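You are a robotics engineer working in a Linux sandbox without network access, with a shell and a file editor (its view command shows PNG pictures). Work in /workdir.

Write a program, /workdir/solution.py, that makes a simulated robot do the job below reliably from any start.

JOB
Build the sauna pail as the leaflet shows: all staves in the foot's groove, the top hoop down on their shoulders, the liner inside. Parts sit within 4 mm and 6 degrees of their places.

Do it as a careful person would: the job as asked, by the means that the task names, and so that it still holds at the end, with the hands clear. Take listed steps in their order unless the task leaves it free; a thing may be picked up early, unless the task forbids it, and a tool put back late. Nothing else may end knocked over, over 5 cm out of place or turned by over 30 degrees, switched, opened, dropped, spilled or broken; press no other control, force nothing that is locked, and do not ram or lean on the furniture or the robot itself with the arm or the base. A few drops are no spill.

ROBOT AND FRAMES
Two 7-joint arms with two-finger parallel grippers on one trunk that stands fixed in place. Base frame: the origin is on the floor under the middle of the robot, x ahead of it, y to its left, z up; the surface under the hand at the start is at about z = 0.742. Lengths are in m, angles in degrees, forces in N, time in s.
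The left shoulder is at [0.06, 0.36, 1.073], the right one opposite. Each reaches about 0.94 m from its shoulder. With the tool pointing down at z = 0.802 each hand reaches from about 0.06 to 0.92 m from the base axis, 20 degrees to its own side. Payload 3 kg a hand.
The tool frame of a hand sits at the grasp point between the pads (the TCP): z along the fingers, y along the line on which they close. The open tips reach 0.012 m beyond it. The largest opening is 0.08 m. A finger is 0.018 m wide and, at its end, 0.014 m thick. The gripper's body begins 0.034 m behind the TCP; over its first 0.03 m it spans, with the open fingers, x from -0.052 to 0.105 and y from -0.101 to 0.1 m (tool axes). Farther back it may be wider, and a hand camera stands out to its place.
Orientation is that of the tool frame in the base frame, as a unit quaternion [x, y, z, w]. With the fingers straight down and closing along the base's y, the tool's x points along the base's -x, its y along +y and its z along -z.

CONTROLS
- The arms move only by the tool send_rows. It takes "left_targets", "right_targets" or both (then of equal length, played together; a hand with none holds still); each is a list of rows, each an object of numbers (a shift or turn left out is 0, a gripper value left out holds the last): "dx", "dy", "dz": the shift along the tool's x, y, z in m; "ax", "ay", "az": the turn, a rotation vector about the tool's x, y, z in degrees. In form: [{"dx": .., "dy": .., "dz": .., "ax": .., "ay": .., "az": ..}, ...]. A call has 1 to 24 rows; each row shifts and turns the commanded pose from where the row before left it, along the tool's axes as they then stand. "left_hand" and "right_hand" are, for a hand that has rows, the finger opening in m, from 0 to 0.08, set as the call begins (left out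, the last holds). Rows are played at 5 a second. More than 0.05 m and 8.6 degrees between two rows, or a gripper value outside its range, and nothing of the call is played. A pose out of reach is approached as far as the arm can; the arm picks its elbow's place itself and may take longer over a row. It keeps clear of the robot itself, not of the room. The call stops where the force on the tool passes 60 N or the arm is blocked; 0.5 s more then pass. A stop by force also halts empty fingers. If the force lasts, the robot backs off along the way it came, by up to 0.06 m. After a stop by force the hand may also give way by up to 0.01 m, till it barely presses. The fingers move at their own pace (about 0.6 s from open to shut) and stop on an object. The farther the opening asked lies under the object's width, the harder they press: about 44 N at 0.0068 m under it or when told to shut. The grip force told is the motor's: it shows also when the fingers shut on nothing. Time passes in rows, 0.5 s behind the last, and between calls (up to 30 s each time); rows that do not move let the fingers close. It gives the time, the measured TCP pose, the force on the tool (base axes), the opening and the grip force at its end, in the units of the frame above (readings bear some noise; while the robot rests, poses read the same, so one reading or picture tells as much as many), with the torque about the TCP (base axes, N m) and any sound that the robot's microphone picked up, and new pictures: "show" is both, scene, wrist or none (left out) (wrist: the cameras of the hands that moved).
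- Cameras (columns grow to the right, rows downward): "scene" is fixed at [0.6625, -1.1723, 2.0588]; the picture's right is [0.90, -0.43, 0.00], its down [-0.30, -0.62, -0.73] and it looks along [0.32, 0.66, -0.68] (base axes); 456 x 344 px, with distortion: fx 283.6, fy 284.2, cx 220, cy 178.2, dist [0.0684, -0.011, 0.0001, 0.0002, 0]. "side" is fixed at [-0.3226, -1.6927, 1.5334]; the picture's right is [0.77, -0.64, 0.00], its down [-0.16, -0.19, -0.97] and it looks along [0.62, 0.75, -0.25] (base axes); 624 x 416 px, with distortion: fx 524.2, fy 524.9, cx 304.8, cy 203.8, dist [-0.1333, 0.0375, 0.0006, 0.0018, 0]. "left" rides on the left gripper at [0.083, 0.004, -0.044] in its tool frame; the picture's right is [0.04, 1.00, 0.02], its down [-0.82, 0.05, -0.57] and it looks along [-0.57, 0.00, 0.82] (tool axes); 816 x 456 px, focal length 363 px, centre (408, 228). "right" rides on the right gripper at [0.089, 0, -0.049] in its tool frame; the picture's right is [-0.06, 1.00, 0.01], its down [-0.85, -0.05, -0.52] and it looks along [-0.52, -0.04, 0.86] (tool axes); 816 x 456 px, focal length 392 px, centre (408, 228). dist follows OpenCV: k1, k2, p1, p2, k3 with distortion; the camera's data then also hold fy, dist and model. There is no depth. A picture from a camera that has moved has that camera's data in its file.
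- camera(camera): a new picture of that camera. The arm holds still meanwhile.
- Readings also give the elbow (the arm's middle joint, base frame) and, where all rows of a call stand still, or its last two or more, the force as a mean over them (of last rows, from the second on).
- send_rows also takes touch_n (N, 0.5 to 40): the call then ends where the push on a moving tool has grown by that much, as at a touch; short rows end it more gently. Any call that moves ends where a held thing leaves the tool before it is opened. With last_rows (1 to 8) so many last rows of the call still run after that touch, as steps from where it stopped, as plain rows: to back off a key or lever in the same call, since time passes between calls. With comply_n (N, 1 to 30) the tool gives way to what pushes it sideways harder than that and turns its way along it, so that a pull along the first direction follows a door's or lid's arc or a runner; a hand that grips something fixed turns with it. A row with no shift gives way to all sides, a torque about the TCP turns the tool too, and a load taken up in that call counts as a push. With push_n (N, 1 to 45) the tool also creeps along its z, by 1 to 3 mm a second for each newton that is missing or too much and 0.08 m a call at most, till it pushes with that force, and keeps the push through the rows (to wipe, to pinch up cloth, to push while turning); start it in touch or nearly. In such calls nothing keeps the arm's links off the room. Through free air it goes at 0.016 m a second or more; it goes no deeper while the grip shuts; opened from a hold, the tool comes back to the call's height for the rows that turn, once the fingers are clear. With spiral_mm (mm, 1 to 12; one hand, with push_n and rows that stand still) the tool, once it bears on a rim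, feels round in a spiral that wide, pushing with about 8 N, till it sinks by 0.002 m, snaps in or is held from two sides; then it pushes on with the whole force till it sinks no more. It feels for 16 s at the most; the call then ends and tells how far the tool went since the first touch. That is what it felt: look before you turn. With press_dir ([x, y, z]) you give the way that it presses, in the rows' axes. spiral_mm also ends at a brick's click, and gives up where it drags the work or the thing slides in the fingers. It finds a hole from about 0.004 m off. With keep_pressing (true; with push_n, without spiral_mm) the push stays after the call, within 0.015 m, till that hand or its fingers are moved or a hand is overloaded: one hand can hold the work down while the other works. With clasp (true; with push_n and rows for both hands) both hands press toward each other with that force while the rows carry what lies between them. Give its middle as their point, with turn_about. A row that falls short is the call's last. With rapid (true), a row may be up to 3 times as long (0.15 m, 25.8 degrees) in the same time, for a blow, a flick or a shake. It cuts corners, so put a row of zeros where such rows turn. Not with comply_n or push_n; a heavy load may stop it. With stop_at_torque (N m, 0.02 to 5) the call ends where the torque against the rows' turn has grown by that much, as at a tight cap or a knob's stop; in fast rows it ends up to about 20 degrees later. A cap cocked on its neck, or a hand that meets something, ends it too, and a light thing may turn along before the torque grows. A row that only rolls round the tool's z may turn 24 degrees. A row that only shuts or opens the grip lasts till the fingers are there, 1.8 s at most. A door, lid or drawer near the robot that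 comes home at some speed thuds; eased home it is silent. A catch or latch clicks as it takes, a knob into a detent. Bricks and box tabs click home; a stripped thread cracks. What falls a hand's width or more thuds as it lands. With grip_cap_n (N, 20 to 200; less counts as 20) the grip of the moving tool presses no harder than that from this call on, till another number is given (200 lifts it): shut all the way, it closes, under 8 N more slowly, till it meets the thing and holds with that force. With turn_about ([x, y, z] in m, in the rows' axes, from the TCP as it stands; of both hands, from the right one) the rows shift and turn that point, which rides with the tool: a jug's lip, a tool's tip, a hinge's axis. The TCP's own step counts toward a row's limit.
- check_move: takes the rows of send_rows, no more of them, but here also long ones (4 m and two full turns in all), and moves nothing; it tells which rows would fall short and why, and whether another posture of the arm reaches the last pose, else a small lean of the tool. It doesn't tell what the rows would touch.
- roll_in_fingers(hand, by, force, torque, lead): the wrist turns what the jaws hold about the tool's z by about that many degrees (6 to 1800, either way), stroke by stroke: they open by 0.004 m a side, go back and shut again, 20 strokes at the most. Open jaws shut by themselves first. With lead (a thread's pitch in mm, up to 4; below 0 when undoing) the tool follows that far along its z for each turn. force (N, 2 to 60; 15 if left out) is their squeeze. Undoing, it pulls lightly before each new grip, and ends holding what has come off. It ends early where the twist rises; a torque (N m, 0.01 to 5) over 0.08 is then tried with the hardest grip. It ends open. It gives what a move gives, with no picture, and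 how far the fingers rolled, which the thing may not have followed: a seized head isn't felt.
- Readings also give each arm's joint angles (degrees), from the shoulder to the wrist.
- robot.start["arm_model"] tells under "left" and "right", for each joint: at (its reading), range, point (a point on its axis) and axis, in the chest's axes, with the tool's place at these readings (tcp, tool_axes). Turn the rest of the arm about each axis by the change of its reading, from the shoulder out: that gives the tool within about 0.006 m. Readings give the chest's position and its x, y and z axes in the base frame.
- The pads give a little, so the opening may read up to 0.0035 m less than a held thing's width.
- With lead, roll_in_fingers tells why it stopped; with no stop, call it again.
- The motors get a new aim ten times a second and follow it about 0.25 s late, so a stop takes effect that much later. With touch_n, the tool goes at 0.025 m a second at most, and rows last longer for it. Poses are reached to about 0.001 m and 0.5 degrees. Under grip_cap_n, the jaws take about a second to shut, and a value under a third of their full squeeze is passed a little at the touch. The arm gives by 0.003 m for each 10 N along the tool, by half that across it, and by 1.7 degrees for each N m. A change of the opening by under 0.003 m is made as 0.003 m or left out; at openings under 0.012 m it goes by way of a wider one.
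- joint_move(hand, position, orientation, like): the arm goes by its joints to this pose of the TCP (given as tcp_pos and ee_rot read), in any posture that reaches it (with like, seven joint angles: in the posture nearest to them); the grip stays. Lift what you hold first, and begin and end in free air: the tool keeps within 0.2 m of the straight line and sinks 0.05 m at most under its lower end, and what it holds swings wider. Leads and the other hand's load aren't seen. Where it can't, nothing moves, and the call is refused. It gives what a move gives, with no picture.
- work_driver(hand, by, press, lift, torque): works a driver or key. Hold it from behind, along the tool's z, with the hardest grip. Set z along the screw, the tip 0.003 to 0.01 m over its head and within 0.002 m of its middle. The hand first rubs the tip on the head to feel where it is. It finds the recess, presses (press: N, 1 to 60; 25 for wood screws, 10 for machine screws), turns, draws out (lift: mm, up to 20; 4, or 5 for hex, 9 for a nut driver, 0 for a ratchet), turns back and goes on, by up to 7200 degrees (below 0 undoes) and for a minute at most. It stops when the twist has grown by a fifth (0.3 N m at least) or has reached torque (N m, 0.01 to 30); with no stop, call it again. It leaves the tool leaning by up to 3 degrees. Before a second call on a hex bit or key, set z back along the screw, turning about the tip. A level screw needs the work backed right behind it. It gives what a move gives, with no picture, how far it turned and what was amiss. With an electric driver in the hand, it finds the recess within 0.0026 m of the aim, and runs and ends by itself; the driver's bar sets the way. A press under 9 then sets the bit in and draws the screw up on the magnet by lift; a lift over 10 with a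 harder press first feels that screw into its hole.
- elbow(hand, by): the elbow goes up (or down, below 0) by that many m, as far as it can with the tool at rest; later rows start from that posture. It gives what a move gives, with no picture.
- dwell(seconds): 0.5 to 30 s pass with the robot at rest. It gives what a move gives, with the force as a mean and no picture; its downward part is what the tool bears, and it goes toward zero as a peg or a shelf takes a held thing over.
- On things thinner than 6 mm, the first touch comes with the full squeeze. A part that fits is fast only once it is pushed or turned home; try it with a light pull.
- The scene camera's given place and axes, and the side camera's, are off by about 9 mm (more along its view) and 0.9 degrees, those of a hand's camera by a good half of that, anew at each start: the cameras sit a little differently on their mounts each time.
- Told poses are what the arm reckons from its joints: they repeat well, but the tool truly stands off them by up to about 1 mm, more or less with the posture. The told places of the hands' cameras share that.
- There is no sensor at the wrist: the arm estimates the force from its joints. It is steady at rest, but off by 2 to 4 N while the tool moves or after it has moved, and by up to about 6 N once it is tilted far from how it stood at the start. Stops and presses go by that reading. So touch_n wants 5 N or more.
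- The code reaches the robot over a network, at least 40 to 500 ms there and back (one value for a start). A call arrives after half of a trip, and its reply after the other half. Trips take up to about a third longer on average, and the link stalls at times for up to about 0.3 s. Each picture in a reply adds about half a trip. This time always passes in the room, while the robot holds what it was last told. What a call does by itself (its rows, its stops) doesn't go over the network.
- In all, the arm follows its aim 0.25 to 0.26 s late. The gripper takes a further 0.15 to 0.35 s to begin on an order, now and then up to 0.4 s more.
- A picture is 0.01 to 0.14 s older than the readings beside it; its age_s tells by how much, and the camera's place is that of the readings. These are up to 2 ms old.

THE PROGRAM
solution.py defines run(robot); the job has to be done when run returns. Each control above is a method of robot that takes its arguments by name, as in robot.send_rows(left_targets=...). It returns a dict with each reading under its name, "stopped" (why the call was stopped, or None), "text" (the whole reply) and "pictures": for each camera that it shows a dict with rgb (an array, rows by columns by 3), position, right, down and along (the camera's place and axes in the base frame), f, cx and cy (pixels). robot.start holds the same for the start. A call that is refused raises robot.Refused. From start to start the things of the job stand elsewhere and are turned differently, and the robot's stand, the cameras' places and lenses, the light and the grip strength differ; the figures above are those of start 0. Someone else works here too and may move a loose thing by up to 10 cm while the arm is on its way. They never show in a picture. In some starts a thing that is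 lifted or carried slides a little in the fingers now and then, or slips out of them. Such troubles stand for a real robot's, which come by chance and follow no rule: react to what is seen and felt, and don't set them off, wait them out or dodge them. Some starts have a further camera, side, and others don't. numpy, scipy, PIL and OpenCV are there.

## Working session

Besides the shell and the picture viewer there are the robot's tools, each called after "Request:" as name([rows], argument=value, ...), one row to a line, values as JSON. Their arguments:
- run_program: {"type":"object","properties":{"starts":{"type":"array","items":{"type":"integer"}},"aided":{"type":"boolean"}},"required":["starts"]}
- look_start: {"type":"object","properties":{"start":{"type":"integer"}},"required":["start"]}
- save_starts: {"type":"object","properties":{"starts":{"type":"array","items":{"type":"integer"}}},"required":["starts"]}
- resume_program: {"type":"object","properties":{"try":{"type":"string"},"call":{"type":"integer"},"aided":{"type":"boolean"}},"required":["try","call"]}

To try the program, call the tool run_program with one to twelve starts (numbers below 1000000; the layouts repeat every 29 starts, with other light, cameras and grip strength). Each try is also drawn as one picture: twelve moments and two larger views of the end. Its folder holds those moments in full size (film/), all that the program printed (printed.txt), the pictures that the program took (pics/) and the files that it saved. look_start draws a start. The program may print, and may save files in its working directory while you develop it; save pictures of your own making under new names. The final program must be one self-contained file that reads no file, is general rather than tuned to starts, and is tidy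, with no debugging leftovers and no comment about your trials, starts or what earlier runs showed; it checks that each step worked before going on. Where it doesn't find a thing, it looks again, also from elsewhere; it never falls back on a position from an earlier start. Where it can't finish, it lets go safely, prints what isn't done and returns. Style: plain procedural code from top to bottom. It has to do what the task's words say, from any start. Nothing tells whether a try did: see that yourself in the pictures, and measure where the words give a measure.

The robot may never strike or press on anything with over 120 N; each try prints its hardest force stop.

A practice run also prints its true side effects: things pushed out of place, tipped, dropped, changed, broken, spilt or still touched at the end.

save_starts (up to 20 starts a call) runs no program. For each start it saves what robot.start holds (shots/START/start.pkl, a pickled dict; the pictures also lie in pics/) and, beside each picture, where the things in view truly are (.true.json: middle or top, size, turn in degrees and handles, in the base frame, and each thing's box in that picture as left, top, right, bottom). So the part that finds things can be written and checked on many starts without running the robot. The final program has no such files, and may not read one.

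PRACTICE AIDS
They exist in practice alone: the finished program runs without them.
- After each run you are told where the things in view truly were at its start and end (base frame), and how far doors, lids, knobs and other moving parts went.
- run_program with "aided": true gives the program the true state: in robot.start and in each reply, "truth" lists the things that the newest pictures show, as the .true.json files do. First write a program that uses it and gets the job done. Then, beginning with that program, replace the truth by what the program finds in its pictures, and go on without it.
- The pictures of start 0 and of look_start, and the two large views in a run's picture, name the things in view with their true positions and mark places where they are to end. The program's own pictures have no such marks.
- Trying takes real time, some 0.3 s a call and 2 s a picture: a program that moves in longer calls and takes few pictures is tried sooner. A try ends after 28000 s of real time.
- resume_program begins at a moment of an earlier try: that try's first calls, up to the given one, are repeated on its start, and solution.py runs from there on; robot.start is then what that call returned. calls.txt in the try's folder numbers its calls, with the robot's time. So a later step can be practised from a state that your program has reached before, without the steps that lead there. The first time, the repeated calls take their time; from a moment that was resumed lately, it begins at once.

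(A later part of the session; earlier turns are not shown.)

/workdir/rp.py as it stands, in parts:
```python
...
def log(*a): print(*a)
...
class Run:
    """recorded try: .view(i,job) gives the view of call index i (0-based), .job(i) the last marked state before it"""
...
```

```bash
cd /workdir && cat dev/p5.py && cat dev/p45.py
```

```text
# ---------------------------------------------------------------- looking around

def board_heading(job):
    return np.degrees(np.arctan2(job["board"][1, 1], job["board"][0, 1]))


def aloft(job, hand, pose, height=0.0):
    """This pose within reach, at the given height or else as high as needed to pass over everything on the board."""
    lowest = apply(pose, corners_of(arm_boxes(job, hand, pose, 0.08)))[..., 2].min()
    clear = job["board"][2, 3] + TRAVEL_HEIGHT + max(0.0, pose[2, 3] - lowest - 0.025)
    return within_reach(hand, pose, max(height, clear))


def travel(job, hand, goal, opening=None):
    """Take the empty hand to above the goal, over the top of everything on the board."""
    start, end = aloft(job, hand, job["aim"][hand]), aloft(job, hand, goal, goal[2, 3])
    if job["aim"][hand][2, 3] < start[2, 3] - 0.003:
        move(job, hand, [start])
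    raise_elbow(job, hand)
    return move(job, hand, [end], opening=opening) or move(job, hand, [end], opening=opening)


def park(job, hand):
    """Take the hand aside, to where its camera watches the foot."""
    place = np.array([0.45, job["board"][1, 3] + 0.42 * SIDE[hand], job["board"][2, 3] + 0.28])
    toward = job["board"][:3, 3] - place
    travel(job, hand, tool_pose(place, np.degrees(np.arctan2(toward[1], toward[0]))) @ turn("y", -25), opening=0.08)
    unwind_shoulder(job, hand)
    job["parked"].add(hand)


def take_turn(job, hand):
    """But for a handover, only one hand is over the board at a time."""
    if OTHER[hand] not in job["parked"] and not job["held"]:
        park(job, OTHER[hand])
    job["parked"].discard(hand)


def settle(job):
    command(job, "dwell", seconds=0.5)


def snap(job, hand):
    return make_view(job, hand, job["robot"].camera(camera=hand)["pictures"][hand])


def look_at(job, hand, target, heading, slant=30, height=0.0):
    """A view of the target from a heading on the board, with the line of sight at a slant from plumb."""
    mount = job["mount"][hand]["pose"]
    lean = np.clip(slant - np.degrees(np.arccos(mount[2, 2])), -20, 20)
    pose = tool_pose((0, 0, 0), board_heading(job) + heading) @ turn("y", -lean)
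    height += job["board"][2, 3] + TRAVEL_HEIGHT
    eye = raised(pose, height) @ mount
    place = target - eye[:3, 3] - eye[:3, 2] * (target[2] - eye[2, 3]) / eye[2, 2]
    take_turn(job, hand)
    travel(job, hand, shift(*place[:2], height) @ pose, opening=0.08)
    settle(job)
    return snap(job, hand)


def survey(job, hand):
    """Views of the foot and of this hand's half of the board, varied enough to calibrate its camera."""
    views = []
    for out, depth, heading, slant, height in ((140, -20, -75, 22, 0.0), (60, -10, -35, 42, 0.02), (130, -10, 0, 25, 0.07),
                                               (300, -10, 0, 35, 0.0), (260, -20, 50, 18, 0.05), (110, -20, 90, 45, 0.0)):
        target = apply(job["board"], np.array([-SIDE[hand] * out, depth, 50]) * MM)
        views.append(look_at(job, hand, target, -SIDE[hand] * heading, slant, height))
    return views


def find_site(job):
    """Find the board and on it the foot, looking from elsewhere if need be. Gives the views that show them, or None."""
    views = [make_view(job, camera, picture) for camera, picture in job["robot"].start["pictures"].items()]
    for aside in (0.0, -0.4, 0.4, 0.0):
        board = find_board(job, views)
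        job["board"] = shift(0.75, aside, BENCH_HEIGHT + 0.03) @ turn("z", -90) if board is None else board
        views = [view for hand in HANDS for view in survey(job, hand)]
        job["foot"] = None if board is None else find_foot(job, views)
        if job["foot"]:
            return views
        job["scale"] = 1.0
        for mount in job["mount"].values():
            mount["pose"] = mount["told"]
    return None


def find_kit(job):
    """Find the foot and the loose parts. False if there is no foot to build on."""
    views = find_site(job)
    if views is None:
        return False
    job["board"] = job["foot"]["pose"]
    job["things"], job["rails"] = [job["foot"]], {"kind": "rails", "pose": job["board"]}
    for kind in 2 * list(KIT):
        if missing(job, kind):
            half_x, half_y = (230, 128) if kind == "stave" else (420, 150)
            poses = upright_poses(job, kind, job["board"] @ kit_shift(job, *BOARD_MIDDLE, 0), half_x, half_y)
            find_among(job, views, kind, [poses], FOUND)
            tell_handle(job, views)
            refine_scene(job, views)
    for hand in HANDS:
        find_fingers(job, hand, [view for view in views if view["camera"] == hand])
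    return True


def nearest_hand(place):
    return min(HANDS, key=lambda hand: norm(place - shoulder(hand)))


def look_around(job, place):
    """Views of a place from four sides, so that nothing flat is edge-on in all of them."""
    sides = ((-65, 30), (0, 42), (0, 18), (65, 30))
    return line_up(job, [look_at(job, nearest_hand(place), place, heading, slant, 0.04) for heading, slant in sides])


def line_up(job, views, ignored=None):
    """Fit the views to the known things but one, following the foot's play in its nest, and note each arm's error."""
    foot, loose = job["foot"], loose_parts(job)
    fitted = [thing for thing in job["things"] if not among(thing, [foot, ignored, *loose])]
    copies = [dict(part) for part in fitted]
    things = [foot, *copies, *(part for part in loose if part is not ignored)]
    ways = [leeway(view, 1, 0.15) for view in views] + [leeway(part, 0.5, 0.7) for part in copies]
    ways.append(leeway(foot, (0.6, 0.6, 0.01), (0.01, 0.01, 0.5), about=job["board"]))
    before = foot["pose"]
    for view in views:
        register(job, view, things)
    fit(job, views, things, ways, (4, 3, 2), [job["rails"]] + [thing for thing in job["things"] if thing is ignored])
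    for part in fitted:
        part["pose"] = foot["pose"] @ inv(before) @ part["pose"]
    for view in views:
        hand, error = view["camera"], view["pose"] @ inv(view["told"])
        for poses in (job["tool"], job["aim"]):
            poses[hand] = error @ inv(job["error"][hand]) @ poses[hand]
        job["error"][hand] = error
    log('views',*[np.r_[(v['pose']-v['told'])[:3,3]*1e3,vec(v['pose']@inv(v['told']))[3:],support(job,[v],job['foot'],others(job,job['foot']))] for v in views[:2]],vec(inv(job['board'])@foot['pose'])[[0,1,5]])
    return views


def observe(job, hands, ignored=None):
    settle(job)
    return line_up(job, [snap(job, hand) for hand in hands], ignored)


def search_around(job, pose, expected, least):
    """Look for all missing parts around a pose, where one may be expected.

    A stave that fell may have disturbed its neighbours, so these are checked too.
    """
    local = inv(job["board"]) @ pose
    origin = job["board"] @ shift(*local[:2, 3], 0) @ turn("z", np.degrees(np.arctan2(local[1, 0], local[0, 0])))
    views = look_around(job, raised(origin, 0.04)[:3, 3])
    neighbours = [part for part in loose_parts(job) if part["kind"] in STAVES and difference(origin, part["pose"])[0] < 0.15]
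    all_in_place(job, views, neighbours if missing(job, "stave") else ())
    for kind in KIT:
        own = expected if expected and expected["kind"] in kinds_of(kind) else None
        if missing(job, kind):
            find_among(job, views, kind, likely_poses(job, kind, origin, own is not None), least, own)
    tell_handle(job, views)
    log('SEARCHED',vec(local)[:2],{k:missing(job,k) for k in KIT},[vec(inv(job['board'])@t['pose']).round() for t in job['things'] if tilt_of(t['pose'])>FALLEN])


def find_missing(job, least=SURE):
    """Look for the parts that are not located, first where parts were last lost, then all over the board."""
    sweep, tried = [job["board"] @ shift(x, -0.02, 0) for x in (-0.12, 0.12, -0.36, 0.36)], []
    while any(missing(job, kind) for kind in KIT) and sweep:
        untried = [part for part in job["lost"][-4:] if not among(part, tried)]
        if untried:
            tried.append(untried[-1])
            search_around(job, tried[-1]["pose"], dict(tried[-1]), least)
        else:
            search_around(job, sweep.pop(0), None, least)
    if not any(missing(job, kind) for kind in KIT):
        job["lost"].clear()


def settles(job, views, part):
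    """Track a part that may have sunk, slid or tipped a little, more widely if need be, and give its support."""
    quality = track(job, views, part, (1.5, 1.5, 4), (2, 2, 1), middle_of(job, part["kind"]))
    for _ in range(4):
        if quality < SURE:
            quality = track(job, views, part, (3, 3, 8), (4, 4, 3), middle_of(job, part["kind"]))
    log('rest',round(quality,2),*[np.array(support(job,[v],part,others(job,part))) for v in views]); true(job,part,'rest')
    return quality


def lies_reversed(job, views, part):
    """Whether close views show a fallen stave another way round than it seemed from afar; if so, its pose is corrected."""
    if part["kind"] != "stave" or not has_fallen(part) or job["held"]:
        return False
    scene = without(job, part)
    quality = track(scene, views, dict(part), 2, 2, middle_of(job, "stave"))
    best = examine(scene, views, "stave", part["pose"])
    if difference(best["pose"], part["pose"])[1] < 90 or best["score"] < quality + 0.03:
        return False
    log('REVERSED',round(quality,2),round(best['score'],2))
    part["pose"] = best["pose"]
    return True


def lose(job, part):
    log('LOST',part['kind'],vec(inv(job['board'])@part['pose']))
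    job["lost"].append(part)
    job["things"] = [thing for thing in job["things"] if thing is not part]


def all_in_place(job, views, doubted=()):
    """Check the loose parts that these views show: follow one that has shifted a little, give up one that is not there."""
    gone = []
    o=[]
    for part in [job["held"]] if job["held"] else loose_parts(job):
        trial, scenery = dict(part), others(job, part)
        fit(job, views, [trial], [leeway(trial, 0.5, 0.2)], (4, 3, 2), scenery)
        quality, tried = support(job, views, trial, scenery)
        if tried>5: o.append(f"{part['kind'][:2]} {quality:.2f}/{tried:.0f}/{difference(trial['pose'], part['pose'])[0]*1e3:.1f}")
        if tried > 40 and quality < SURE:
            if track(without(job, part), views, trial, 2, 2, middle_of(job, part["kind"])) > max(SURE, quality + 0.2):
                log('SHIFTED',part['kind'],round(quality,2),support(job,views,trial,scenery),vec(inv(part['pose'])@trial['pose']))
                part["pose"] = trial["pose"]
            elif quality < STILL_THERE or among(part, doubted):
                gone.append(part)
    log('check',*o)
    for part in gone:
        lose(job, part)
    return not gone


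# ---------------------------------------------------------------- finding things

def edge_distances(view):
    """For eight directions, the distance in pixels to the picture's nearest edge of about that direction."""
    if "distances" not in view:
        dx, dy = (cv2.Sobel(view["image"], -1, *order) * 1250 for order in ((1, 0), (0, 1)))
        thin = cv2.Canny(dx.astype(np.int16), dy.astype(np.int16), 100, 220, L2gradient=True) > 0
        double = np.arctan2(-2 * (dx * dy).sum(2), (dy * dy - dx * dx).sum(2))
        layers = [cv2.distanceTransform((~thin | (np.cos(double - i * np.pi / 4) < 0.8)).astype(np.uint8), cv2.DIST_L2, 3)
                  for i in range(8)]
        view["distances"] = np.minimum(np.stack(layers, -1) + 0.5, 255).astype(np.uint8)
    return view["distances"]


def some_of(items, count):
    return items[np.random.default_rng(0).permutation(len(items))[:count]]


def placed(poses, points, weight=1.0):
    """The points (or, with weight 0, directions) in each of many poses."""
    return points @ poses[:, :3, :3].transpose(0, 2, 1) + weight * poses[:, None, :3, 3]


def exact(pose):
    return from_vector(to_vector(pose.astype(float)))


def pixels_and_directions(job, view, points, along):
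    pixels, inside = project(job, view, points)
    run = project(job, view, points + MM * along)[0] - pixels
    return pixels, np.round(np.arctan2(run[:, 1], run[:, 0]) * 8 / np.pi).astype(int) % 8, inside


def likeness(job, views, kind, poses, tolerance, shown=None):
    """A quick score from 0 to 1 for many poses of a shape: are there edges near its outline, or near the shown edges?"""
    hits, tried = np.zeros(len(poses)), np.zeros(len(poses))
    for view, edges in zip(views, shown or [some_of(SHAPES[kind]["edges"], 300 if kind == "liner" else 90)] * len(views)):
        eye = eye_of(job, view)[:3, 3]
        for first in range(0, len(poses), 2000):
            batch = poses[first:first + 2000]
            sight = (eye - batch[:, None, :3, 3]) @ batch[:, :3, :3] - job["scale"] * edges[:, 0]
            outline = np.einsum("ijk,jk->ij", sight, edges[:, 2]) * np.einsum("ijk,jk->ij", sight, edges[:, 3]) < 0
            used = outline | (shown is not None)
            points, along = placed(batch, job["scale"] * edges[:, 0])[used], placed(batch, edges[:, 1], 0.0)[used]
            pixels, direction, inside = pixels_and_directions(job, view, points, along)
            miss = look_up(edge_distances(view), pixels, direction) * norm(points - eye, axis=1) / view["focal"][0]
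            owner = first + np.nonzero(used)[0]
            hits += np.bincount(owner, inside / (1 + (miss / tolerance) ** 2), len(poses))
            tried += np.bincount(owner, inside, len(poses))
    return hits / (tried + 20)


def of_right_colour(job, views, kind, poses):
    """Those of the poses in which the views would not see bare board on a stave, nor mostly light on the black liner."""
    shape = SHAPES[kind]
    inner = shape["middle"] + (some_of(shape["cloud"], 16) - shape["middle"]) * (0.8, 0.3, 0.8)
    layer, share = ("light", 0.4) if kind == "liner" else ("green", 0.06)
    wrong, seen = np.zeros(len(poses)), np.zeros(len(poses))
    for view in views if kind != "hoop" else ():
        pixels, inside = project(job, view, placed(poses, job["scale"] * inner))
        wrong, seen = wrong + (inside * look_up(view[layer], pixels)).mean(1), seen + inside.mean(1)
        keep = wrong < 0.15 + share * len(views)
        poses, wrong, seen = poses[keep], wrong[keep], seen[keep]
    return poses[wrong < 0.15 + share * seen]


def pose_grid(origin, half_x, half_y, pitch, attitudes):
    """Each attitude at each point of a level grid (mm) around the origin."""
    xs, ys = (np.arange(-(half // pitch), half // pitch + 1) * pitch * MM for half in (half_x, half_y))
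    places = np.array([origin @ shift(x, y, 0) for x in xs for y in ys], np.float32)
    return (places[:, None] @ np.array(attitudes, np.float32)).reshape(-1, 4, 4)


def best_poses(job, views, kind, poses, tolerance, count):
    """The most likely of the poses, no two of them at the same place."""
    poses = np.concatenate([of_right_colour(job, views, kind, poses[first:first + 20000])
                            for first in range(0, len(poses) + 1, 20000)])
    scores = likeness(job, views, kind, poses, tolerance)
    middles = placed(poses, SHAPES[kind]["middle"][None])[:, 0]
    best = []
    while len(best) < count and scores.max(initial=0) > 0.2:
        index = scores.argmax()
        best.append(exact(poses[index]))
        scores[norm(middles - middles[index], axis=1) < 4 * tolerance] = 0
    return best


def camera_leeways(job, views):
    mounts = [leeway(mount, (4, 4, 7), 0.6, about=mount["told"]) for mount in job["mount"].values()]
    return mounts + [leeway(view, 0.8, 0.12, about=view["told"]) for view in views]


def slide_over(job, view, thing, span=50):
    """Slide and zoom the thing's edges over one picture: the best score, and the view's pose that it stands for."""
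    edges = edges_in_view(job, view, thing, [thing])[0]
    points = apply(thing["pose"], job["scale"] * edges[:, 0])
    pixels, directions = pixels_and_directions(job, view, points, edges[:, 1] @ thing["pose"][:3, :3].T)[:2]
    middle = apply(inv(eye_of(job, view)), points.mean(0))
    centre = project(job, view, points.mean(0))[0]
    layers = 1 / (1 + (edge_distances(view).transpose(2, 0, 1) / np.float32(1.7)) ** 2)
    layers = np.pad(layers, ((0, 0), (2 * span, 2 * span), (2 * span, 2 * span)), constant_values=0.25)
    best = (0.0, view["pose"])
    for zoom in np.arange(0.87, 1.15, 0.012):
        corners = np.round(centre + zoom * (pixels - centre)).astype(int) + span
        corners = np.clip(corners, 0, np.array(layers.shape[:0:-1]) - 2 * span)
        scores = sum(layers[d, y:y + 2 * span, x:x + 2 * span] for (x, y), d in zip(corners, directions)) / len(pixels)
        if scores.max() > best[0]:
            pixel = centre + np.array(np.unravel_index(scores.argmax(), scores.shape))[::-1] - span
            seen = np.r_[(pixel - view["centre"]) / view["focal"], 1.0] * middle[2] / zoom
            best = (scores.max(), shift(*eye_of(job, view)[:3, :3] @ (middle - seen)) @ view["pose"])
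    return best


def find_foot(job, views):
    """Find the foot near its place on the board, and with it the kit's scale and how the cameras sit."""
    poses = pose_grid(job["board"], 60, 60, 5, [raised(turn("z", yaw), -0.003) for yaw in (-4, -2, 0, 2, 4)])
    foot = {"kind": "foot", "pose": exact(poses[likeness(job, views, "foot", poses, 5 * MM).argmax()])}
    clear = []
    for hand in HANDS:
        whole = [view for view in views if view["camera"] == hand and project(job, view, cloud_of(job, foot))[1].mean() > 0.7]
        slides = [slide_over(job, view, foot) for view in whole]
        enough = max([0.35] + [0.8 * score for score, _ in slides])
        clear += [{**view, "pose": pose} for view, (score, pose) in zip(whole, slides) if score > enough]
    ways = [leeway(foot, 20, (0.02, 0.02, 5))]
    fit(job, clear, [foot], ways + [leeway(view, 3, 0.3) for view in clear], (4, 3, 2))
    fit(job, clear, [foot], ways + camera_leeways(job, clear), (3, 3, 2), scale_spread=0.03)
    fit(job, views, [foot], ways + camera_leeways(job, views), (4, 3, 2), scale_spread=0.03)
    log('foot',np.array([support(job, clear, foot)[0],support(job, views, foot)[0]]),[vec(inv(m['told'])@m['pose']) for m in job['mount'].values()])
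    return foot if support(job, views, foot)[0] > STILL_THERE else None


def find_fingers(job, hand, views):
    """From now on, count this tool's poses from where its camera sees the open pads.

    In the mean of several pictures only the fingers stay sharp.
    """
    mean = {**views[0], "image": np.mean([view["image"] for view in views], 0), "openings": {}, "pose": np.eye(4)}
    unscaled, pads = {**job, "scale": 1.0}, {"kind": "pads", "pose": np.eye(4)}
    fit(unscaled, [mean], [pads], [leeway(pads, 1, (0.01, 0.01, 0.5))], (14, 8, 4, 2))
    offset = pads["pose"]
    log('pads',vec(offset),support(unscaled, [mean], pads))
    if support(unscaled, [mean], pads)[0] > FOUND and norm(offset[:3, 3]) < 0.003:
        job["fingers"][hand] = offset
        job["mount"][hand] = {key: inv(offset) @ pose for key, pose in job["mount"][hand].items()}
        job["tool"][hand], job["aim"][hand] = job["tool"][hand] @ offset, job["aim"][hand] @ offset


def best_nearby(job, views, shown, pose, spread, pivot, tolerance):
    """Of random poses around this one, the one in which the shown edges match the pictures best."""
    changes = spread * job["random"].normal(size=(400, 6)) * np.linspace(0, 1, 400)[:, None] ** 0.3
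    moves = np.tile(np.eye(4), (len(changes), 1, 1))
    moves[:, :3, :3], moves[:, :3, 3] = Rotation.from_rotvec(changes[:, 3:]).as_matrix(), changes[:, :3]
    poses = pose @ pivot @ moves @ inv(pivot)
    return poses[np.argmax(likeness(job, views, None, poses, tolerance, shown) - 0.001 * ((changes / spread) ** 2).sum(1))]


def track(job, views, thing, millimetres, degrees, pivot=np.eye(4)):
    """Find a thing that may be off its pose by about so much, and give its support.

    A fit from where it is thought to be competes with one after a shrinking random search.
    """
    scenery = others(job, thing)
    rover = dict(thing)
    way = leeway(rover, millimetres, degrees, pivot)
    for share, tolerance in SEARCH_ROUNDS:
        shown = [some_of(edges_in_view(job, view, rover, [rover, *scenery])[0], 100) for view in views]
        rover["pose"] = best_nearby(job, views, shown, rover["pose"], share * way["spread"], pivot, tolerance)
    fit(job, views, [rover], [way], (4, 3, 2), scenery)
    fit(job, views, [thing], [leeway(thing, millimetres, degrees, pivot)], (6, 4, 3, 2), scenery)
    stayed, roved = (support(job, views, trial, scenery)[0] for trial in (thing, rover))
    if roved < stayed + 0.04:
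        return stayed
    thing["pose"] = rover["pose"]
    return roved


def register(job, view, things):
    """Bring a view roughly into line with the things, whose places are known."""
    edges = []
    for thing in things:
        turned = edges_in_view(job, view, thing, others(job, None))[0] @ thing["pose"][:3, :3].T
        turned[:, 0] += thing["pose"][:3, 3] / job["scale"]
        edges.append(turned)
    shown, drift = [some_of(np.concatenate(edges), 250)], np.eye(4)
    for share, tolerance in SEARCH_ROUNDS:
        drift = best_nearby(job, [view], shown, drift, share * leeway(view, 1, 0.15)["spread"], view["pose"], 0.6 * tolerance)
    view["pose"] = inv(drift) @ view["pose"]


def among(thing, things):
    return any(thing is other for other in things)


def others(job, thing):
    return [other for other in [job["rails"], *job["things"]] if other is not thing]


def overlaps(job, thing):
    """Whether the thing would share its room with a known one."""
    tree = cKDTree(np.vstack([cloud_of(job, other) for other in job["things"] if other is not thing]))
    return np.isfinite(tree.query(cloud_of(job, thing), distance_upper_bound=3 * MM)[0]).mean() > 0.15


def floats(job, part):
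    """Whether this would be a stave that leans with nothing to lean on."""
    own = cloud_of(job, part)
    return has_fallen(part) and np.ptp(own[:, 2]) > 0.04 and cKDTree(surroundings(job, part)).query(own)[0].min() > 0.006


def kinds_of(kind):
    """The handle stave also counts among the staves."""
    return STAVES if kind == "stave" else (kind,)


def missing(job, kind):
    """How many parts of a kind are not located."""
    return KIT.get(kind, 1) - sum(thing["kind"] in kinds_of(kind) for thing in job["things"])


def admit(job, part):
    middle = cloud_of(job, part).mean(0)
    dismissed = part["score"] < CLEAR and any(norm(middle - place) < 0.05 for place in job["dead ends"])
    if missing(job, part["kind"]) and not (dismissed or overlaps(job, part) or floats(job, part)):
        job["things"].append(part)


def upright_poses(job, kind, origin, half_x, half_y):
    """Poses of a part that stands on the board or on the bench close by it, within so many mm of the origin."""
    pitch, yaws = {"stave": (4, np.arange(0, 180, 10)), "hoop": (6, np.arange(0, 45, 7.5)), "liner": (6, [0])}[kind]
    poses = pose_grid(origin, half_x, half_y, pitch, [turn("z", yaw) for yaw in yaws])
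    inside, outside = (0, 45) if kind == "stave" else (-70, 150)
    beside = off_board(job, poses[:, :3, 3], inside) & ~off_board(job, poses[:, :3, 3], outside)
    return np.concatenate([poses[~off_board(job, poses[:, :3, 3], -inside)], raised(poses[beside], -BOARD_THICKNESS * MM)])


def tilted_poses(job, kind, origin, half, yaws, tilts, rolls, levels):
    """Poses of a part that lies or leans, with its underside within so many mm of the origin."""
    attitudes = [turn("z", yaw) @ turn("x", tilt) @ turn("z", roll) for yaw, tilt, roll in product(yaws, tilts, rolls)]
    resting = [raised(pose, -cloud_of(job, {"kind": kind, "pose": pose})[:, 2].min()) for pose in attitudes]
    return pose_grid(origin, half, half, 5 if kind == "stave" else 8, [raised(pose, z * MM) for pose in resting for z in levels])


def near_things(job, poses):
    """Those poses of a stave in which there is something close by for it to lean on."""
    middles = placed(poses, job["scale"] * SHAPES["stave"]["middle"][None])[:, 0]
    return poses[np.isfinite(cKDTree(surroundings(job, None)[::7]).query(middles, distance_upper_bound=0.04)[0])]


def likely_poses(job, kind, origin, stood_there):
    """Sets of poses around an origin, the likelier first: upright, toppled on the spot, leaning or lying anywhere."""
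    yield upright_poses(job, kind, origin, 150, 150)
    if kind == "stave" and stood_there:
        tilts = [side * tilt for side in (-1, 1) for tilt in range(10, 100, 8)]
        yield tilted_poses(job, kind, origin, 45, range(-30, 31, 10), tilts, (-12, 0, 12), (-10, 0, 10))
    if kind == "stave":
        yield tilted_poses(job, kind, origin, 150, range(0, 360, 10), (70, 80, 90), [0], (-10, 0, 12, 26))
        yield near_things(job, tilted_poses(job, kind, origin, 150, range(0, 180, 10), [90], range(18, 180, 18), (0, 8)))
        yield near_things(job, tilted_poses(job, kind, origin, 150, range(0, 360, 10), range(10, 70, 10), [0], [0]))
    elif kind == "hoop":
        yield tilted_poses(job, kind, origin, 150, range(0, 360, 30), range(10, 70, 11), range(0, 45, 15), [0])
    else:
        yield tilted_poses(job, kind, origin, 190, range(0, 360, 10), (10, 20, 88), [0], (-10, 0))


def best_flip(job, views, kind, pose, flips, room):
    """Track a part from this pose after each of the flips about its middle; the best result, with its score."""
    middle = middle_of(job, kind)
    trials = [{"kind": kind, "pose": pose @ middle @ flip @ inv(middle)} for flip in flips]
    for trial in trials:
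        trial["score"] = track(job, views, trial, *room, middle) + (0.1 if kind == "liner" else 0.0)
        if kind == "stave" and missing(job, "handle"):
            trial["score"] += 0.3 * max(0, support(job, views, {**trial, "kind": "grip"}, job["things"])[0] - 0.35)
    log('cand',kind,vec(inv(job['board'])@pose),np.array([t['score'] for t in trials]))
    return max(trials, key=lambda trial: trial["score"])


def examine(job, views, kind, pose):
    """The part that fits the views best near this pose, whichever way round it is.

    A fallen stave's shoulder can pass for its lower end, so it is also tried with those two exchanged.
    """
    if kind != "stave":
        return best_flip(job, views, kind, pose, [np.eye(4)], (3, 3) if tilt_of(pose) < FALLEN else (4, 4))
    if tilt_of(pose) < FALLEN:
        return best_flip(job, views, kind, pose, [np.eye(4), turn("z", 180)], ((2.5, 2.5, 0.4), (0.15, 0.1, 4)))
    parts = [best_flip(job, views, kind, pose, [np.eye(4)] + [turn(axis, 180) for axis in "xyz"], (4, 4))]
    if parts[0]["score"] > FOUND - 0.05:
        flips = [kit_shift(job, 0, 0, SHOULDER - STAVE_TOP) @ turn(axis, 180) for axis in "xy"]
        parts.append(best_flip(job, views, kind, parts[0]["pose"], flips, (2, 2)))
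    return max(parts, key=lambda part: part["score"])


def candidates(job, views, kind, pose_sets, expected):
    """Scored parts, one by one: the expected one, then those near the likeliest poses of each set."""
    if expected:
        expected["score"] = settles(job, views, expected)
        yield expected
    for poses in pose_sets:
        for pose in best_poses(job, views, kind, poses, (2.5 if kind == "stave" else 3.6) * MM, 3 * missing(job, kind) + 12):
            if not overlaps(job, {"kind": kind, "pose": pose}):
                yield examine(job, views, kind, pose)


def find_among(job, views, kind, pose_sets, least, expected=None):
    """Take into the scene the missing parts of a kind that the views show near any of these poses, the clearest first."""
    doubtful = []
    for part in candidates(job, views, kind, pose_sets, expected):
        if part["score"] > CLEAR:
            admit(job, part)
        elif part["score"] > (FOUND if part is expected else least):
            doubtful.append(part)
        if not missing(job, kind):
            break
    for part in sorted(doubtful, key=lambda part: -part["score"]):
        admit(job, part)


def tell_handle(job, views):
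    """Of the loose staves, the long one is that on top of which all views so far show a handle most clearly."""
    staves = [part for part in loose_parts(job) if part["kind"] in STAVES]
    if staves and not occupant(job, "handle", 0):
        for part in staves:
            part["kind"] = "stave"
        for part in staves:
            quality, tried = support(job, views, {**part, "kind": "grip"}, job["things"])
            part["handle edges"] = np.add(part.get("handle edges", (0, 5)), (quality * tried, tried))
        shares = [np.divide(*part["handle edges"]) for part in staves]
        log('handle',np.sort(shares)[::-1])
        if max(shares) > FOUND or not missing(job, "stave"):
            staves[np.argmax(shares)]["kind"] = "handle"


def refine_scene(job, views):
    """Fit all that is found, the kit's scale and the cameras' mounts to the views together."""
    ways = [leeway(thing, 2, (2, 2, 2) if thing["kind"] in ("hoop", "liner") else (0.05, 0.05, 2)) for thing in job["things"]]
    fit(job, views, job["things"], ways + camera_leeways(job, views), (4, 4, 3, 2, 2), [job["rails"]], 0.02)
    job["board"] = job["rails"]["pose"] = job["foot"]["pose"]
```

```bash
cd /workdir && cat rp.py && cat mk.sh && cat dev/z.py && cat lg3.sh && cat rs2.py && ls runs | tail -15
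```

```text
from ut import *
def log(*a): print(*a)
def true(*a): pass
def mark(*a): pass
import ut
ut.log=log; ut.true=true; ut.mark=mark; ut.JOB=[]
np.set_printoptions(legacy='1.25')
class Run:
    """recorded try: .view(i,job) gives the view of call index i (0-based), .job(i) the last marked state before it"""
    def __init__(s,d):
        s.d=d=glob.glob(f'/workdir/runs/{d}')[0]; s.start,s.rec,s.states=pickle.load(open(d+'/rec.pkl','rb'))
        fs=sorted((f for f in glob.glob(d+'/pics/*.png') if '/000_' not in f),key=lambda f:int(f.split('/')[-1].split('_')[0]))
        s.cams=[i for i,r in enumerate(s.rec) if r[0]=='camera']; s.files=dict(zip(s.cams,fs[-len(s.cams):]))
    def job(s,i): 
        import copy
        return copy.deepcopy(([j for n,j in s.states if n<=i] or [s.states[0][1]])[-1])
    def rgb(s,i): return cv2.imread(s.files[i])[...,::-1].copy()
    def view(s,i,job):
        j=i
        while j>=0 and s.rec[j][0] in('camera','check_move'): j-=1
        note_reply(job,s.rec[j][2] if j>=0 else s.start)
        c=s.rec[i][1]['camera']; rgb=s.rgb(i); v=make_view(job,c,{**s.rec[i][2]['pictures'][c],'rgb':rgb}); v['rgb']=rgb; v['i']=i; v['age']=s.rec[i][2]['pictures'][c].get('age_s')
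        return v
    def truth(s,idx):
        T=[]
        for i in idx:
            for t in s.rec[i][2].get('truth',[]):
                if t['name'] in KIND and not any(b['name']==t['name'] and norm(np.subtract(b['centre'],t['centre']))<.003 for b in T): T.append(t)
        return [dict(kind=KIND[t['name']],pose=tp(t),t=t) for t in T]
    def fresh(s):
        job=dict(tool={},mount={},error={h:np.eye(4) for h in HANDS},fingers={h:np.eye(4) for h in HANDS},aim={h:np.eye(4) for h in HANDS},random=np.random.default_rng(0),scale=1.0); note_reply(job,s.start)
        job['board']=find_board(job,[make_view(job,c,p) for c,p in s.start['pictures'].items()]); return job
cd /workdir; cat dev/p1.py dev/p2.py dev/p3.py dev/p4.py dev/p45.py dev/p5.py dev/p6.py dev/p7.py $(ls dev/p8.py dev/p9.py 2>/dev/null) dev/z.py $1 > solution.py; python3 -c "import solution"

import pickle,traceback,time,copy
np.set_printoptions(suppress=True,linewidth=200,precision=2,legacy='1.25')
class Trouble(Exception): pass
JOB=[];REC=[];TRUTH=[];STATES=[];LINES=[]
KINDS={'long handle stave':'handle','pail stave':'stave','copper top hoop':'hoop','black pail liner':'liner','pail foot':'foot'}
def vec(P): v=to_vector(P); return np.r_[v[:3]*1e3,np.degrees(v[3:])]
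def log(*a): LINES.append(f'[{len(REC)}] '+' '.join(map(str,a)))
def true(job,part,what):
    c=apply(part['pose'],[0,0,job['scale']*MM*dict(stave=53,handle=86,hoop=8.6,liner=51,foot=14.5)[part['kind']]])
    T=[t for t in TRUTH if KINDS.get(t['name'])==part['kind']]
    if T:
        t=min(T,key=lambda t:norm(t['centre']-c)); yaw=np.degrees(np.arctan2(part['pose'][1,0],part['pose'][0,0]))
        log('   TRUE',what,'err',(c-t['centre'])@part['pose'][:3,:3]*1e3,'yaw',round((yaw-t['yaw']+22.5)%45-22.5,1),'tilt',round(tilt_of(part['pose']),1),t['tilt'])
def mis(*a): o,h,g=misfit(*a); return np.array([norm(o[:2])*1e3,o[2]*1e3,h*1e3,g]).round(1)
def mark(job,kind,slot,plan):
    STATES.append((len(REC),copy.deepcopy({k:v for k,v in job.items() if k not in('robot','reply')})))
    if plan: log('=====',kind,slot,plan['grip']['hand'],'w',round(plan['grip']['width']*1e3),'cost',round(plan['cost'],1),'stop' if on_board(job,plan['goal']) else '',vec(inv(job['board'])@plan['part']['pose'])[[0,1,5]].round(),tool_numbers(plan['grip']['hand'],plan['part']['pose']@plan['grip']['pose']),tool_numbers(plan['grip']['hand'],plan['goal']@plan['grip']['pose']))
    else: log('=====',kind)
    if plan and 'offer' in plan: g=plan['first grip']; log('  HANDOVER',g['name'],plan['grip']['name'],tool_numbers(g['hand'],plan['part']['pose']@g['pose']),tool_numbers(g['hand'],plan['offer']@g['pose']),tool_numbers(plan['grip']['hand'],plan['offer']@plan['grip']['pose']))
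LIMIT=[1000,6500]; T0=time.time(); CPU=[0]
class Spy:
    def __init__(s,r): s.r=r; s.start=r.start; s.Refused=r.Refused
    def __getattr__(s,name):
        def call(**k):
            if LIMIT[0] and (len(REC)>LIMIT[0] or time.time()-T0>LIMIT[1]): LIMIT[0]=0; raise Trouble
            if time.process_time()-CPU[0]>60: log('SLOW',round(time.process_time()-CPU[0]))
            r=getattr(s.r,name)(**k); CPU[0]=time.process_time()
            REC.append((name,k,{**r,'pictures':{c:{a:b for a,b in p.items() if a!='rgb'} for c,p in r.get('pictures',{}).items()}}))
            if name=='camera': TRUTH.extend(r.get('truth',[]))
            elif name!='check_move':
                TRUTH.clear(); h=k.get('hand') or ('left' if 'left_targets' in k else 'right')
                if r['stopped'] or 'ound' in r['text']: log('  stop',h[0],r['time_s'],(r['stopped'] or '')[:110].replace('the force on the tool changed by as much as was asked; the commanded pose now','touch'),r[h+'_wrist_force'],r[h+'_gripper_width'],[l for l in r['text'].split('\n') if 'ound' in l] or '')
            return r
        return call
_move=move
def move(job,hand,goals,*a,**k):
    ok=_move(job,hand,goals,*a,**k)
    if not ok and not job['reply']['stopped']: log('  SHORT',hand,vec(inv(goals[-1])@job['tool'][hand]),job['reply'][hand+'_joint angles'],np.array(spare_reach(hand,goals[-1])))
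    return ok
_run=run
RESUME=None
_find_kit=find_kit
def find_kit(job):
    if not RESUME: return _find_kit(job)
    import base64,zlib
    job.update(pickle.loads(zlib.decompress(base64.b85decode(RESUME))),held=None); job.setdefault('dead ends',[]); note_reply(job,job['robot'].start); job['aim']=dict(job['tool']); job['parked']=set(); return True
def run(robot):
    spy=Spy(robot)
    try: _run(spy)
    except Trouble:
        log('TROUBLE'); job=JOB[0]
        for h in HANDS: snap(job,h)
        spy.camera(camera='scene')
    except Exception: log('CRASH',traceback.format_exc())
    pickle.dump((robot.start,REC,STATES),open('rec.pkl','wb'))
    open('log.txt','w').write('\n'.join(LINES)+'\n')
for d in "$@"; do echo "## $d"; grep -E "FAILED|LOST|SEARCHED|DRAG|PUT DOWN|SHORT|REFUSED|HANDOVER|ound|left the tool|60 N|passed|blocked|TROUBLE|CRASH|depth .* ([4-9]|[0-9][0-9])\.[0-9]$" runs/$d/log.txt | grep -v "depth (0, 0) 1[456]\." | sed -E "s/  +/ /g; s/\[ /[/g; s/array//g; s/\{'stave': (.), 'hoop': (.), 'liner': (.)\}/\1\2\3/; s/\.,//g; s/(LOST [a-z]+ [^ ]+ [^ ]+ [^ ]+).*/\1/; s/(HANDOVER).*/\1/; s/(SHORT [^]]*\]).*/\1/; s/SEARCHED \[[^]]*\]/SEARCHED/; s/\((left|right) hand\): the held thing left the tool; the commanded pose is now the measured one/LEFT TOOL/" | cut -c1-150 | head -${N:-9}; done
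# python3 rs2.py RUN:MARK:TIME:kind[:x:y] ...: states chosen by the start's time, with one part lost
from rp import *
import base64,zlib
S={}
for a in sys.argv[1:]:
    run,n,t,kind,*xy=a.split(':'); job=Run(run).job(int(n))
    if kind:
        lose(job,min([p for p in loose_parts(job) if p['kind']==kind],key=lambda p:norm(p['pose'][:2,3]-list(map(float,xy or (0,0))))))
    S[float(t)]=base64.b85encode(zlib.compress(pickle.dumps(job)))
open('/tmp/resume.py','w').write('''ALL=%r
_run2=run
def run(robot):
    global RESUME
    RESUME=ALL[min(ALL,key=lambda t:abs(t-robot.start['time_s']))]; _run2(robot)
'''%S)
os.system('sh mk.sh /tmp/resume.py')
027_start42
028_start36
029_start36
030_start61
030_start62
030_start64
030_start66
030_start67
030_start68
030_start69
030_start70
030_start72
030_start73
030_start74
030_start76
```

```bash
cd /workdir && grep -n "===== liner" -A28 runs/030_start64/log.txt | cut -c1-200 | head -60; python3 - <<'E'
from rp import *
r=Run('030_start64')
n=[i for i,(m,j) in enumerate(r.states)]
import re
L=open(r.d+'/log.txt').read().split('\n')
k=int(re.match(r'\[(\d+)\]',[l for l in L if '===== liner' in l][0]).group(1))
for i in range(k,k+40):
    a,b,c=r.rec[i]
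    if a=='camera':
        print(i,a,b,[(t['name'][:12],np.round(t['centre'],4),t['tilt']) for t in c.get('truth',[]) if 'liner' in t['name']])
    else:
        h='left' if 'left_targets' in b else 'right'
        print(i,a,{x:(len(y) if 'targets' in x else y) for x,y in b.items()},c['time_s'],c[h+'_tcp_pos'],c[h+'_gripper_width'],c[h+'_grip_force'],c[h+'_wrist_force'])
E
```

```text
276:[384] ===== liner None right w 4 cost 0.7  [331.  82.   2.] [  0.82  -0.35   0.86 100.8    0.47  -1.62] [ 0.69 -0.03  0.89 98.87  0.25 -1.64]
277-[388] views [-0.02 -0.17 -0.11 -0.01 -0.04 -0.05  0.72 45.5 ] [-0.03  0.05 -0.01]
278-[388] check li 0.81/112/0.1
279-[391] views [-0.27 -0.13 -0.24 -0.02 -0.04 -0.03  0.56 11.  ] [0.04 0.06 0.02]
280-[391] check li 0.78/106/0.0
281-[391] target [  0.81 218.5 ]
282-[391]    TRUE before grasp err [ 0.32 -1.41  0.81] yaw -15.2 tilt 0.2 0
283-[398] views [ 0.35  0.24 -0.09 -0.03 -0.06 -0.01  0.71 52.  ] [  0.48   0.59  -0.21  -0.17  -0.02  -0.05   0.77 104.5 ] [-0.    0.19 -0.04]
284-[398] held 0.71 [ 2.24  1.11  0.35 -0.02  0.08  0.43] [ 0.79 54.  ] [ 0.52 39.  ]
285-[398]    TRUE held, seen err [-0.37 -0.01  0.82] yaw -13.3 tilt 0.2 0
286-[403] views [ 0.35  0.13  0.16 -0.06 -0.03  0.01  0.72 42.  ] [  0.43   0.61  -0.11  -0.14  -0.04  -0.06   0.78 104.5 ] [ 0.02  0.3  -0.03]
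287-[403] held 0.75 [ 0.04  0.06  0.02 -0.09  0.05  0.02] [ 0.79 54.  ] [ 0.68 88.  ]
288-[403]    TRUE held, seen err [-0.41 -0.48  1.39] yaw -12.3 tilt 0.0 0
289-[407]   stop r 728.9 stopped in row 11 (right hand): touch  [0.7, -1.8, -0.3] 0.0027 
290-[407] depth (0, 0) 0.6
291-[408] centre [-0.18  1.75]
292-[408] centre [0.19 0.08]
293-[408] centre [0.19 0.08]
294-[408] centre [0.19 0.08]
295-[414] views [ 0.43  0.24  0.39 -0.08  0.01  0.02  0.67 36.5 ] [  0.32   0.61  -0.04  -0.13  -0.04  -0.04   0.78 104.5 ] [-0.03  0.16 -0.03]
296-[414] rest 0.76 [ 0.82 90.  ] [ 0.66 78.  ]
297-[414]    TRUE rest err [-0.25 -0.03  0.65] yaw -11.4 tilt 0.1 0
298-[414] misfit [4.1 0.3 0.4 0.1]
299-[426] views [-0.04  0.42  0.4  -0.08  0.04  0.05  0.67 78.5 ] [ 0.32  0.17  0.84 -0.08  0.04  0.06  0.76 93.  ] [ 0.04  0.23 -0.08]
300-[426] check
301-[426] inspect ('handle', 0) [  0.78 180.  ] [2.4 0.2 0.5 2.2]
302-[426]    TRUE inspect err [-0.11 -0.18  0.79] yaw 0.0 tilt 2.1 2
303-[426] inspect ('stave', 1) [ 0.79 64.5 ] [ 0.3 -0.1  0.   0.4]
304-[426]    TRUE inspect err [0.21 0.38 0.78] yaw -0.2 tilt 0.4 0
--
321:[426] ===== liner None left w 4 cost 0.7  [-1. -4. -0.] [   0.73    0.03    0.89 -171.5    -1.64   -0.07] [   0.74    0.03    0.89 -171.21   -1.7    -0.22]
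322-[430] views [-0.07 -0.22 -0.18 -0.1  -0.03 -0.03  0.45 16.  ] [-0.08  0.04  0.01]
323-[430] check
324-[433] views [-0.4  -0.38 -0.21 -0.09 -0.03 -0.02  0.58 19.5 ] [ 0.01  0.05 -0.  ]
325-[433] check
326-[433] target [  0.89 134.  ]
327-[433]    TRUE before grasp err [-0.53 -0.47  0.85] yaw -11.5 tilt 0.2 0
328-[440] views [ 0.23 -0.04  1.33 -0.12 -0.01  0.08  0.83 85.5 ] [-0.3  -0.35 -0.38 -0.08 -0.03 -0.02  0.64 24.5 ] [ 0.15 -0.02 -0.03]
329-[440] held 0.81 [ 0.56 -0.64  0.26 -0.78 -0.09 -0.19] [ 0.77 40.  ] [ 0.78 51.  ]
330-[440]    TRUE held, seen err [-0.2  -0.68  1.16] yaw -11.8 tilt 0.7 0
331-[445] views [ 0.11 -0.26  1.39 -0.12 -0.01  0.08  0.84 85.5 ] [-0.39 -0.58 -0.5  -0.06 -0.03 -0.02  0.56 18.  ] [ 0.18 -0.05 -0.01]
332-[445] held 0.78 [ 0.27 -0.11 -0.42 -0.04 -0.2   0.01] [  0.8 101. ] [ 0.67 46.  ]
333-[445]    TRUE held, seen err [ 0.1  -0.6   1.52] yaw -11.3 tilt 0.4 0
334-[449]   stop l 802.9 stopped in row 11 (left hand): touch l [1.5, 0.6, 1.3] 0.0022 
335-[449] depth (0, 0) 1.0
336-[449] centre [ 0.18 -0.55]
337-[449] centre [ 0.18 -0.55]
338-[449] centre [ 0.18 -0.55]
339-[449] centre [ 0.18 -0.55]
340-[455] views [ 0.02 -0.35  1.38 -0.12 -0.01  0.09  0.84 85.5 ] [-0.48 -0.8  -0.4  -0.06 -0.03 -0.01  0.48 16.  ] [ 0.19 -0.12 -0.03]
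341-[455] rest 0.4 [ 0.58 53.  ] [ 0.16 50.  ]
342-[455]    TRUE rest err [  -0.88    5.66 -119.71] yaw -11.6 tilt 3.6 1
343-[455] LOST liner [ 2.32 -0.07  1.6  -2.24 -2.72 -0.49]
344-[455] misfit [  1.8 -26.1 -22.5   3.5]
345-[455] ===== search
346-[468] views [ -0.67   0.27   0.27  -0.11  -0.05   0.16   0.73 123.5 ] [ -0.38  -0.22   0.87  -0.08  -0.05   0.08   0.74 110.  ] [ 0.14 -0.09  0.02]
347-[468] check
348-[468] rest 0.38 [ 0.43 81.  ] [ 0.33 75.5 ] [ 0.33 91.  ] [ 0.35 87.  ]
349-[468]    TRUE rest err [ 430.77  195.06 -214.14] yaw 8.7 tilt 5.7 25
--
384 send_rows {'left_targets': 18, 'left_hand': 0.08} 690.6 [0.4484, 0.3935, 1.041] 0.0799 0.1 [0.2, 0.7, 1.1]
385 send_rows {'right_targets': 10, 'right_hand': 0.020094193101213933} 693.3 [0.816, -0.3514, 0.9834] 0.0203 0.0 [0.5, 0.7, 0.9]
386 dwell {'seconds': 0.5} 694.4 [0.8162, -0.3503, 0.984] 0.0203 0.0 [1.5, 0.7, 0.2]
387 camera {'camera': 'right'} [('black pail l', array([ 0.88, -0.34,  0.81]), 0)]
388 send_rows {'right_targets': 4} 696.4 [0.8183, -0.3481, 0.9088] 0.0203 0.1 [0.4, -0.7, 0.3]
389 dwell {'seconds': 0.5} 697.6 [0.8183, -0.348, 0.9092] 0.0203 0.0 [0.3, -0.6, 0.2]
390 camera {'camera': 'right'} [('black pail l', array([ 0.88, -0.34,  0.81]), 0)]
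391 send_rows {'right_targets': 11, 'touch_n': 8} 700.8 [0.8199, -0.3489, 0.8645] 0.0203 0.0 [-0.2, 0.3, -0.1]
392 send_rows {'right_targets': 1, 'right_hand': 0.0} 702.0 [0.8199, -0.3488, 0.8645] 0.003 56.5 [0.0, 0.6, -0.1]
393 send_rows {'right_targets': 3} 703.3 [0.8181, -0.3492, 0.8943] 0.0027 56.2 [-0.2, 0.3, -0.9]
394 send_rows {'right_targets': 15} 706.9 [0.6823, -0.0334, 1.0745] 0.0027 56.5 [0.6, 0.0, -1.6]
395 dwell {'seconds': 0.5} 708.0 [0.6821, -0.033, 1.0745] 0.0027 55.6 [1.0, -0.2, -1.1]
396 camera {'camera': 'right'} [('black pail l', array([ 0.74, -0.03,  1.02]), 0)]
397 camera {'camera': 'left'} [('black pail l', array([ 0.74, -0.03,  1.02]), 0)]
398 send_rows {'right_targets': 1} 710.4 [0.6818, -0.0306, 1.0726] 0.0027 55.8 [1.3, 0.3, 0.4]
399 send_rows {'right_targets': 18, 'touch_n': 8} 714.6 [0.6814, -0.03, 0.9874] 0.0027 55.6 [1.5, -0.1, -0.6]
400 dwell {'seconds': 0.5} 715.7 [0.6814, -0.03, 0.9877] 0.0027 56.1 [1.5, -0.2, -0.7]
401 camera {'camera': 'right'} [('black pail l', array([ 0.74, -0.02,  0.94]), 0)]
402 camera {'camera': 'left'} [('black pail l', array([ 0.74, -0.02,  0.94]), 0)]
403 send_rows {'right_targets': 3} 718.7 [0.6868, -0.0293, 0.986] 0.0027 56.0 [0.5, -1.1, -0.9]
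404 send_rows {'right_targets': 24, 'touch_n': 7} 724.1 [0.6867, -0.0284, 0.9155] 0.0027 56.3 [1.2, 0.5, -0.7]
405 send_rows {'right_targets': 6, 'touch_n': 7} 725.9 [0.6865, -0.0284, 0.8988] 0.0027 55.9 [0.4, -0.4, -1.3]
406 send_rows {'right_targets': 11, 'touch_n': 6} 728.9 [0.6866, -0.0281, 0.8925] 0.0027 55.4 [0.7, -1.8, -0.3]
407 send_rows {'right_targets': 1} 729.7 [0.6871, -0.0296, 0.894] 0.0027 55.4 [-0.4, -1.2, -1.2]
408 send_rows {'right_targets': 1, 'right_hand': 0.014094193101213933} 730.9 [0.687, -0.0295, 0.8942] 0.0138 0.1 [-0.6, -0.7, -0.4]
409 send_rows {'right_targets': 4} 732.3 [0.6852, -0.0298, 0.9338] 0.0138 0.0 [0.1, 0.1, -0.7]
410 send_rows {'right_targets': 2} 733.3 [0.6853, -0.0305, 0.9851] 0.0138 0.0 [0.1, -0.7, -0.6]
411 dwell {'seconds': 0.5} 734.5 [0.6853, -0.0303, 0.9848] 0.0138 0.0 [0.1, -0.8, -0.4]
412 camera {'camera': 'right'} [('black pail l', array([ 0.74, -0.02,  0.84]), 0)]
413 camera {'camera': 'left'} [('black pail l', array([ 0.74, -0.02,  0.84]), 0)]
414 send_rows {'right_targets': 20, 'right_hand': 0.08} 740.1 [0.7224, 0.0294, 1.0246] 0.0799 0.0 [-0.3, -1.0, 0.7]
415 dwell {'seconds': 0.5} 741.3 [0.7224, 0.0297, 1.025] 0.0799 0.0 [-0.2, -1.1, 0.5]
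416 camera {'camera': 'right'} [('black pail l', array([ 0.74, -0.02,  0.84]), 0)]
417 send_rows {'right_targets': 10, 'right_hand': 0.08} 744.2 [0.6322, -0.0282, 1.0249] 0.0799 0.2 [-0.3, 0.8, 2.4]
418 dwell {'seconds': 0.5} 745.4 [0.6324, -0.0282, 1.0247] 0.0799 0.1 [-0.2, 0.8, 2.3]
419 camera {'camera': 'right'} [('black pail l', array([ 0.74, -0.02,  0.84]), 0)]
420 send_rows {'right_targets': 4, 'right_hand': 0.08} 747.3 [0.7052, -0.0282, 1.024] 0.0799 0.0 [0.5, -1.0, 0.5]
421 dwell {'seconds': 0.5} 748.4 [0.7053, -0.0277, 1.0249] 0.0799 0.0 [0.2, -0.5, 0.6]
422 camera {'camera': 'right'} [('black pail l', array([ 0.74, -0.02,  0.84]), 0)]
423 send_rows {'right_targets': 10, 'right_hand': 0.08} 751.2 [0.7173, -0.0763, 1.0248] 0.0799 0.0 [0.4, 1.0, 0.4]
```

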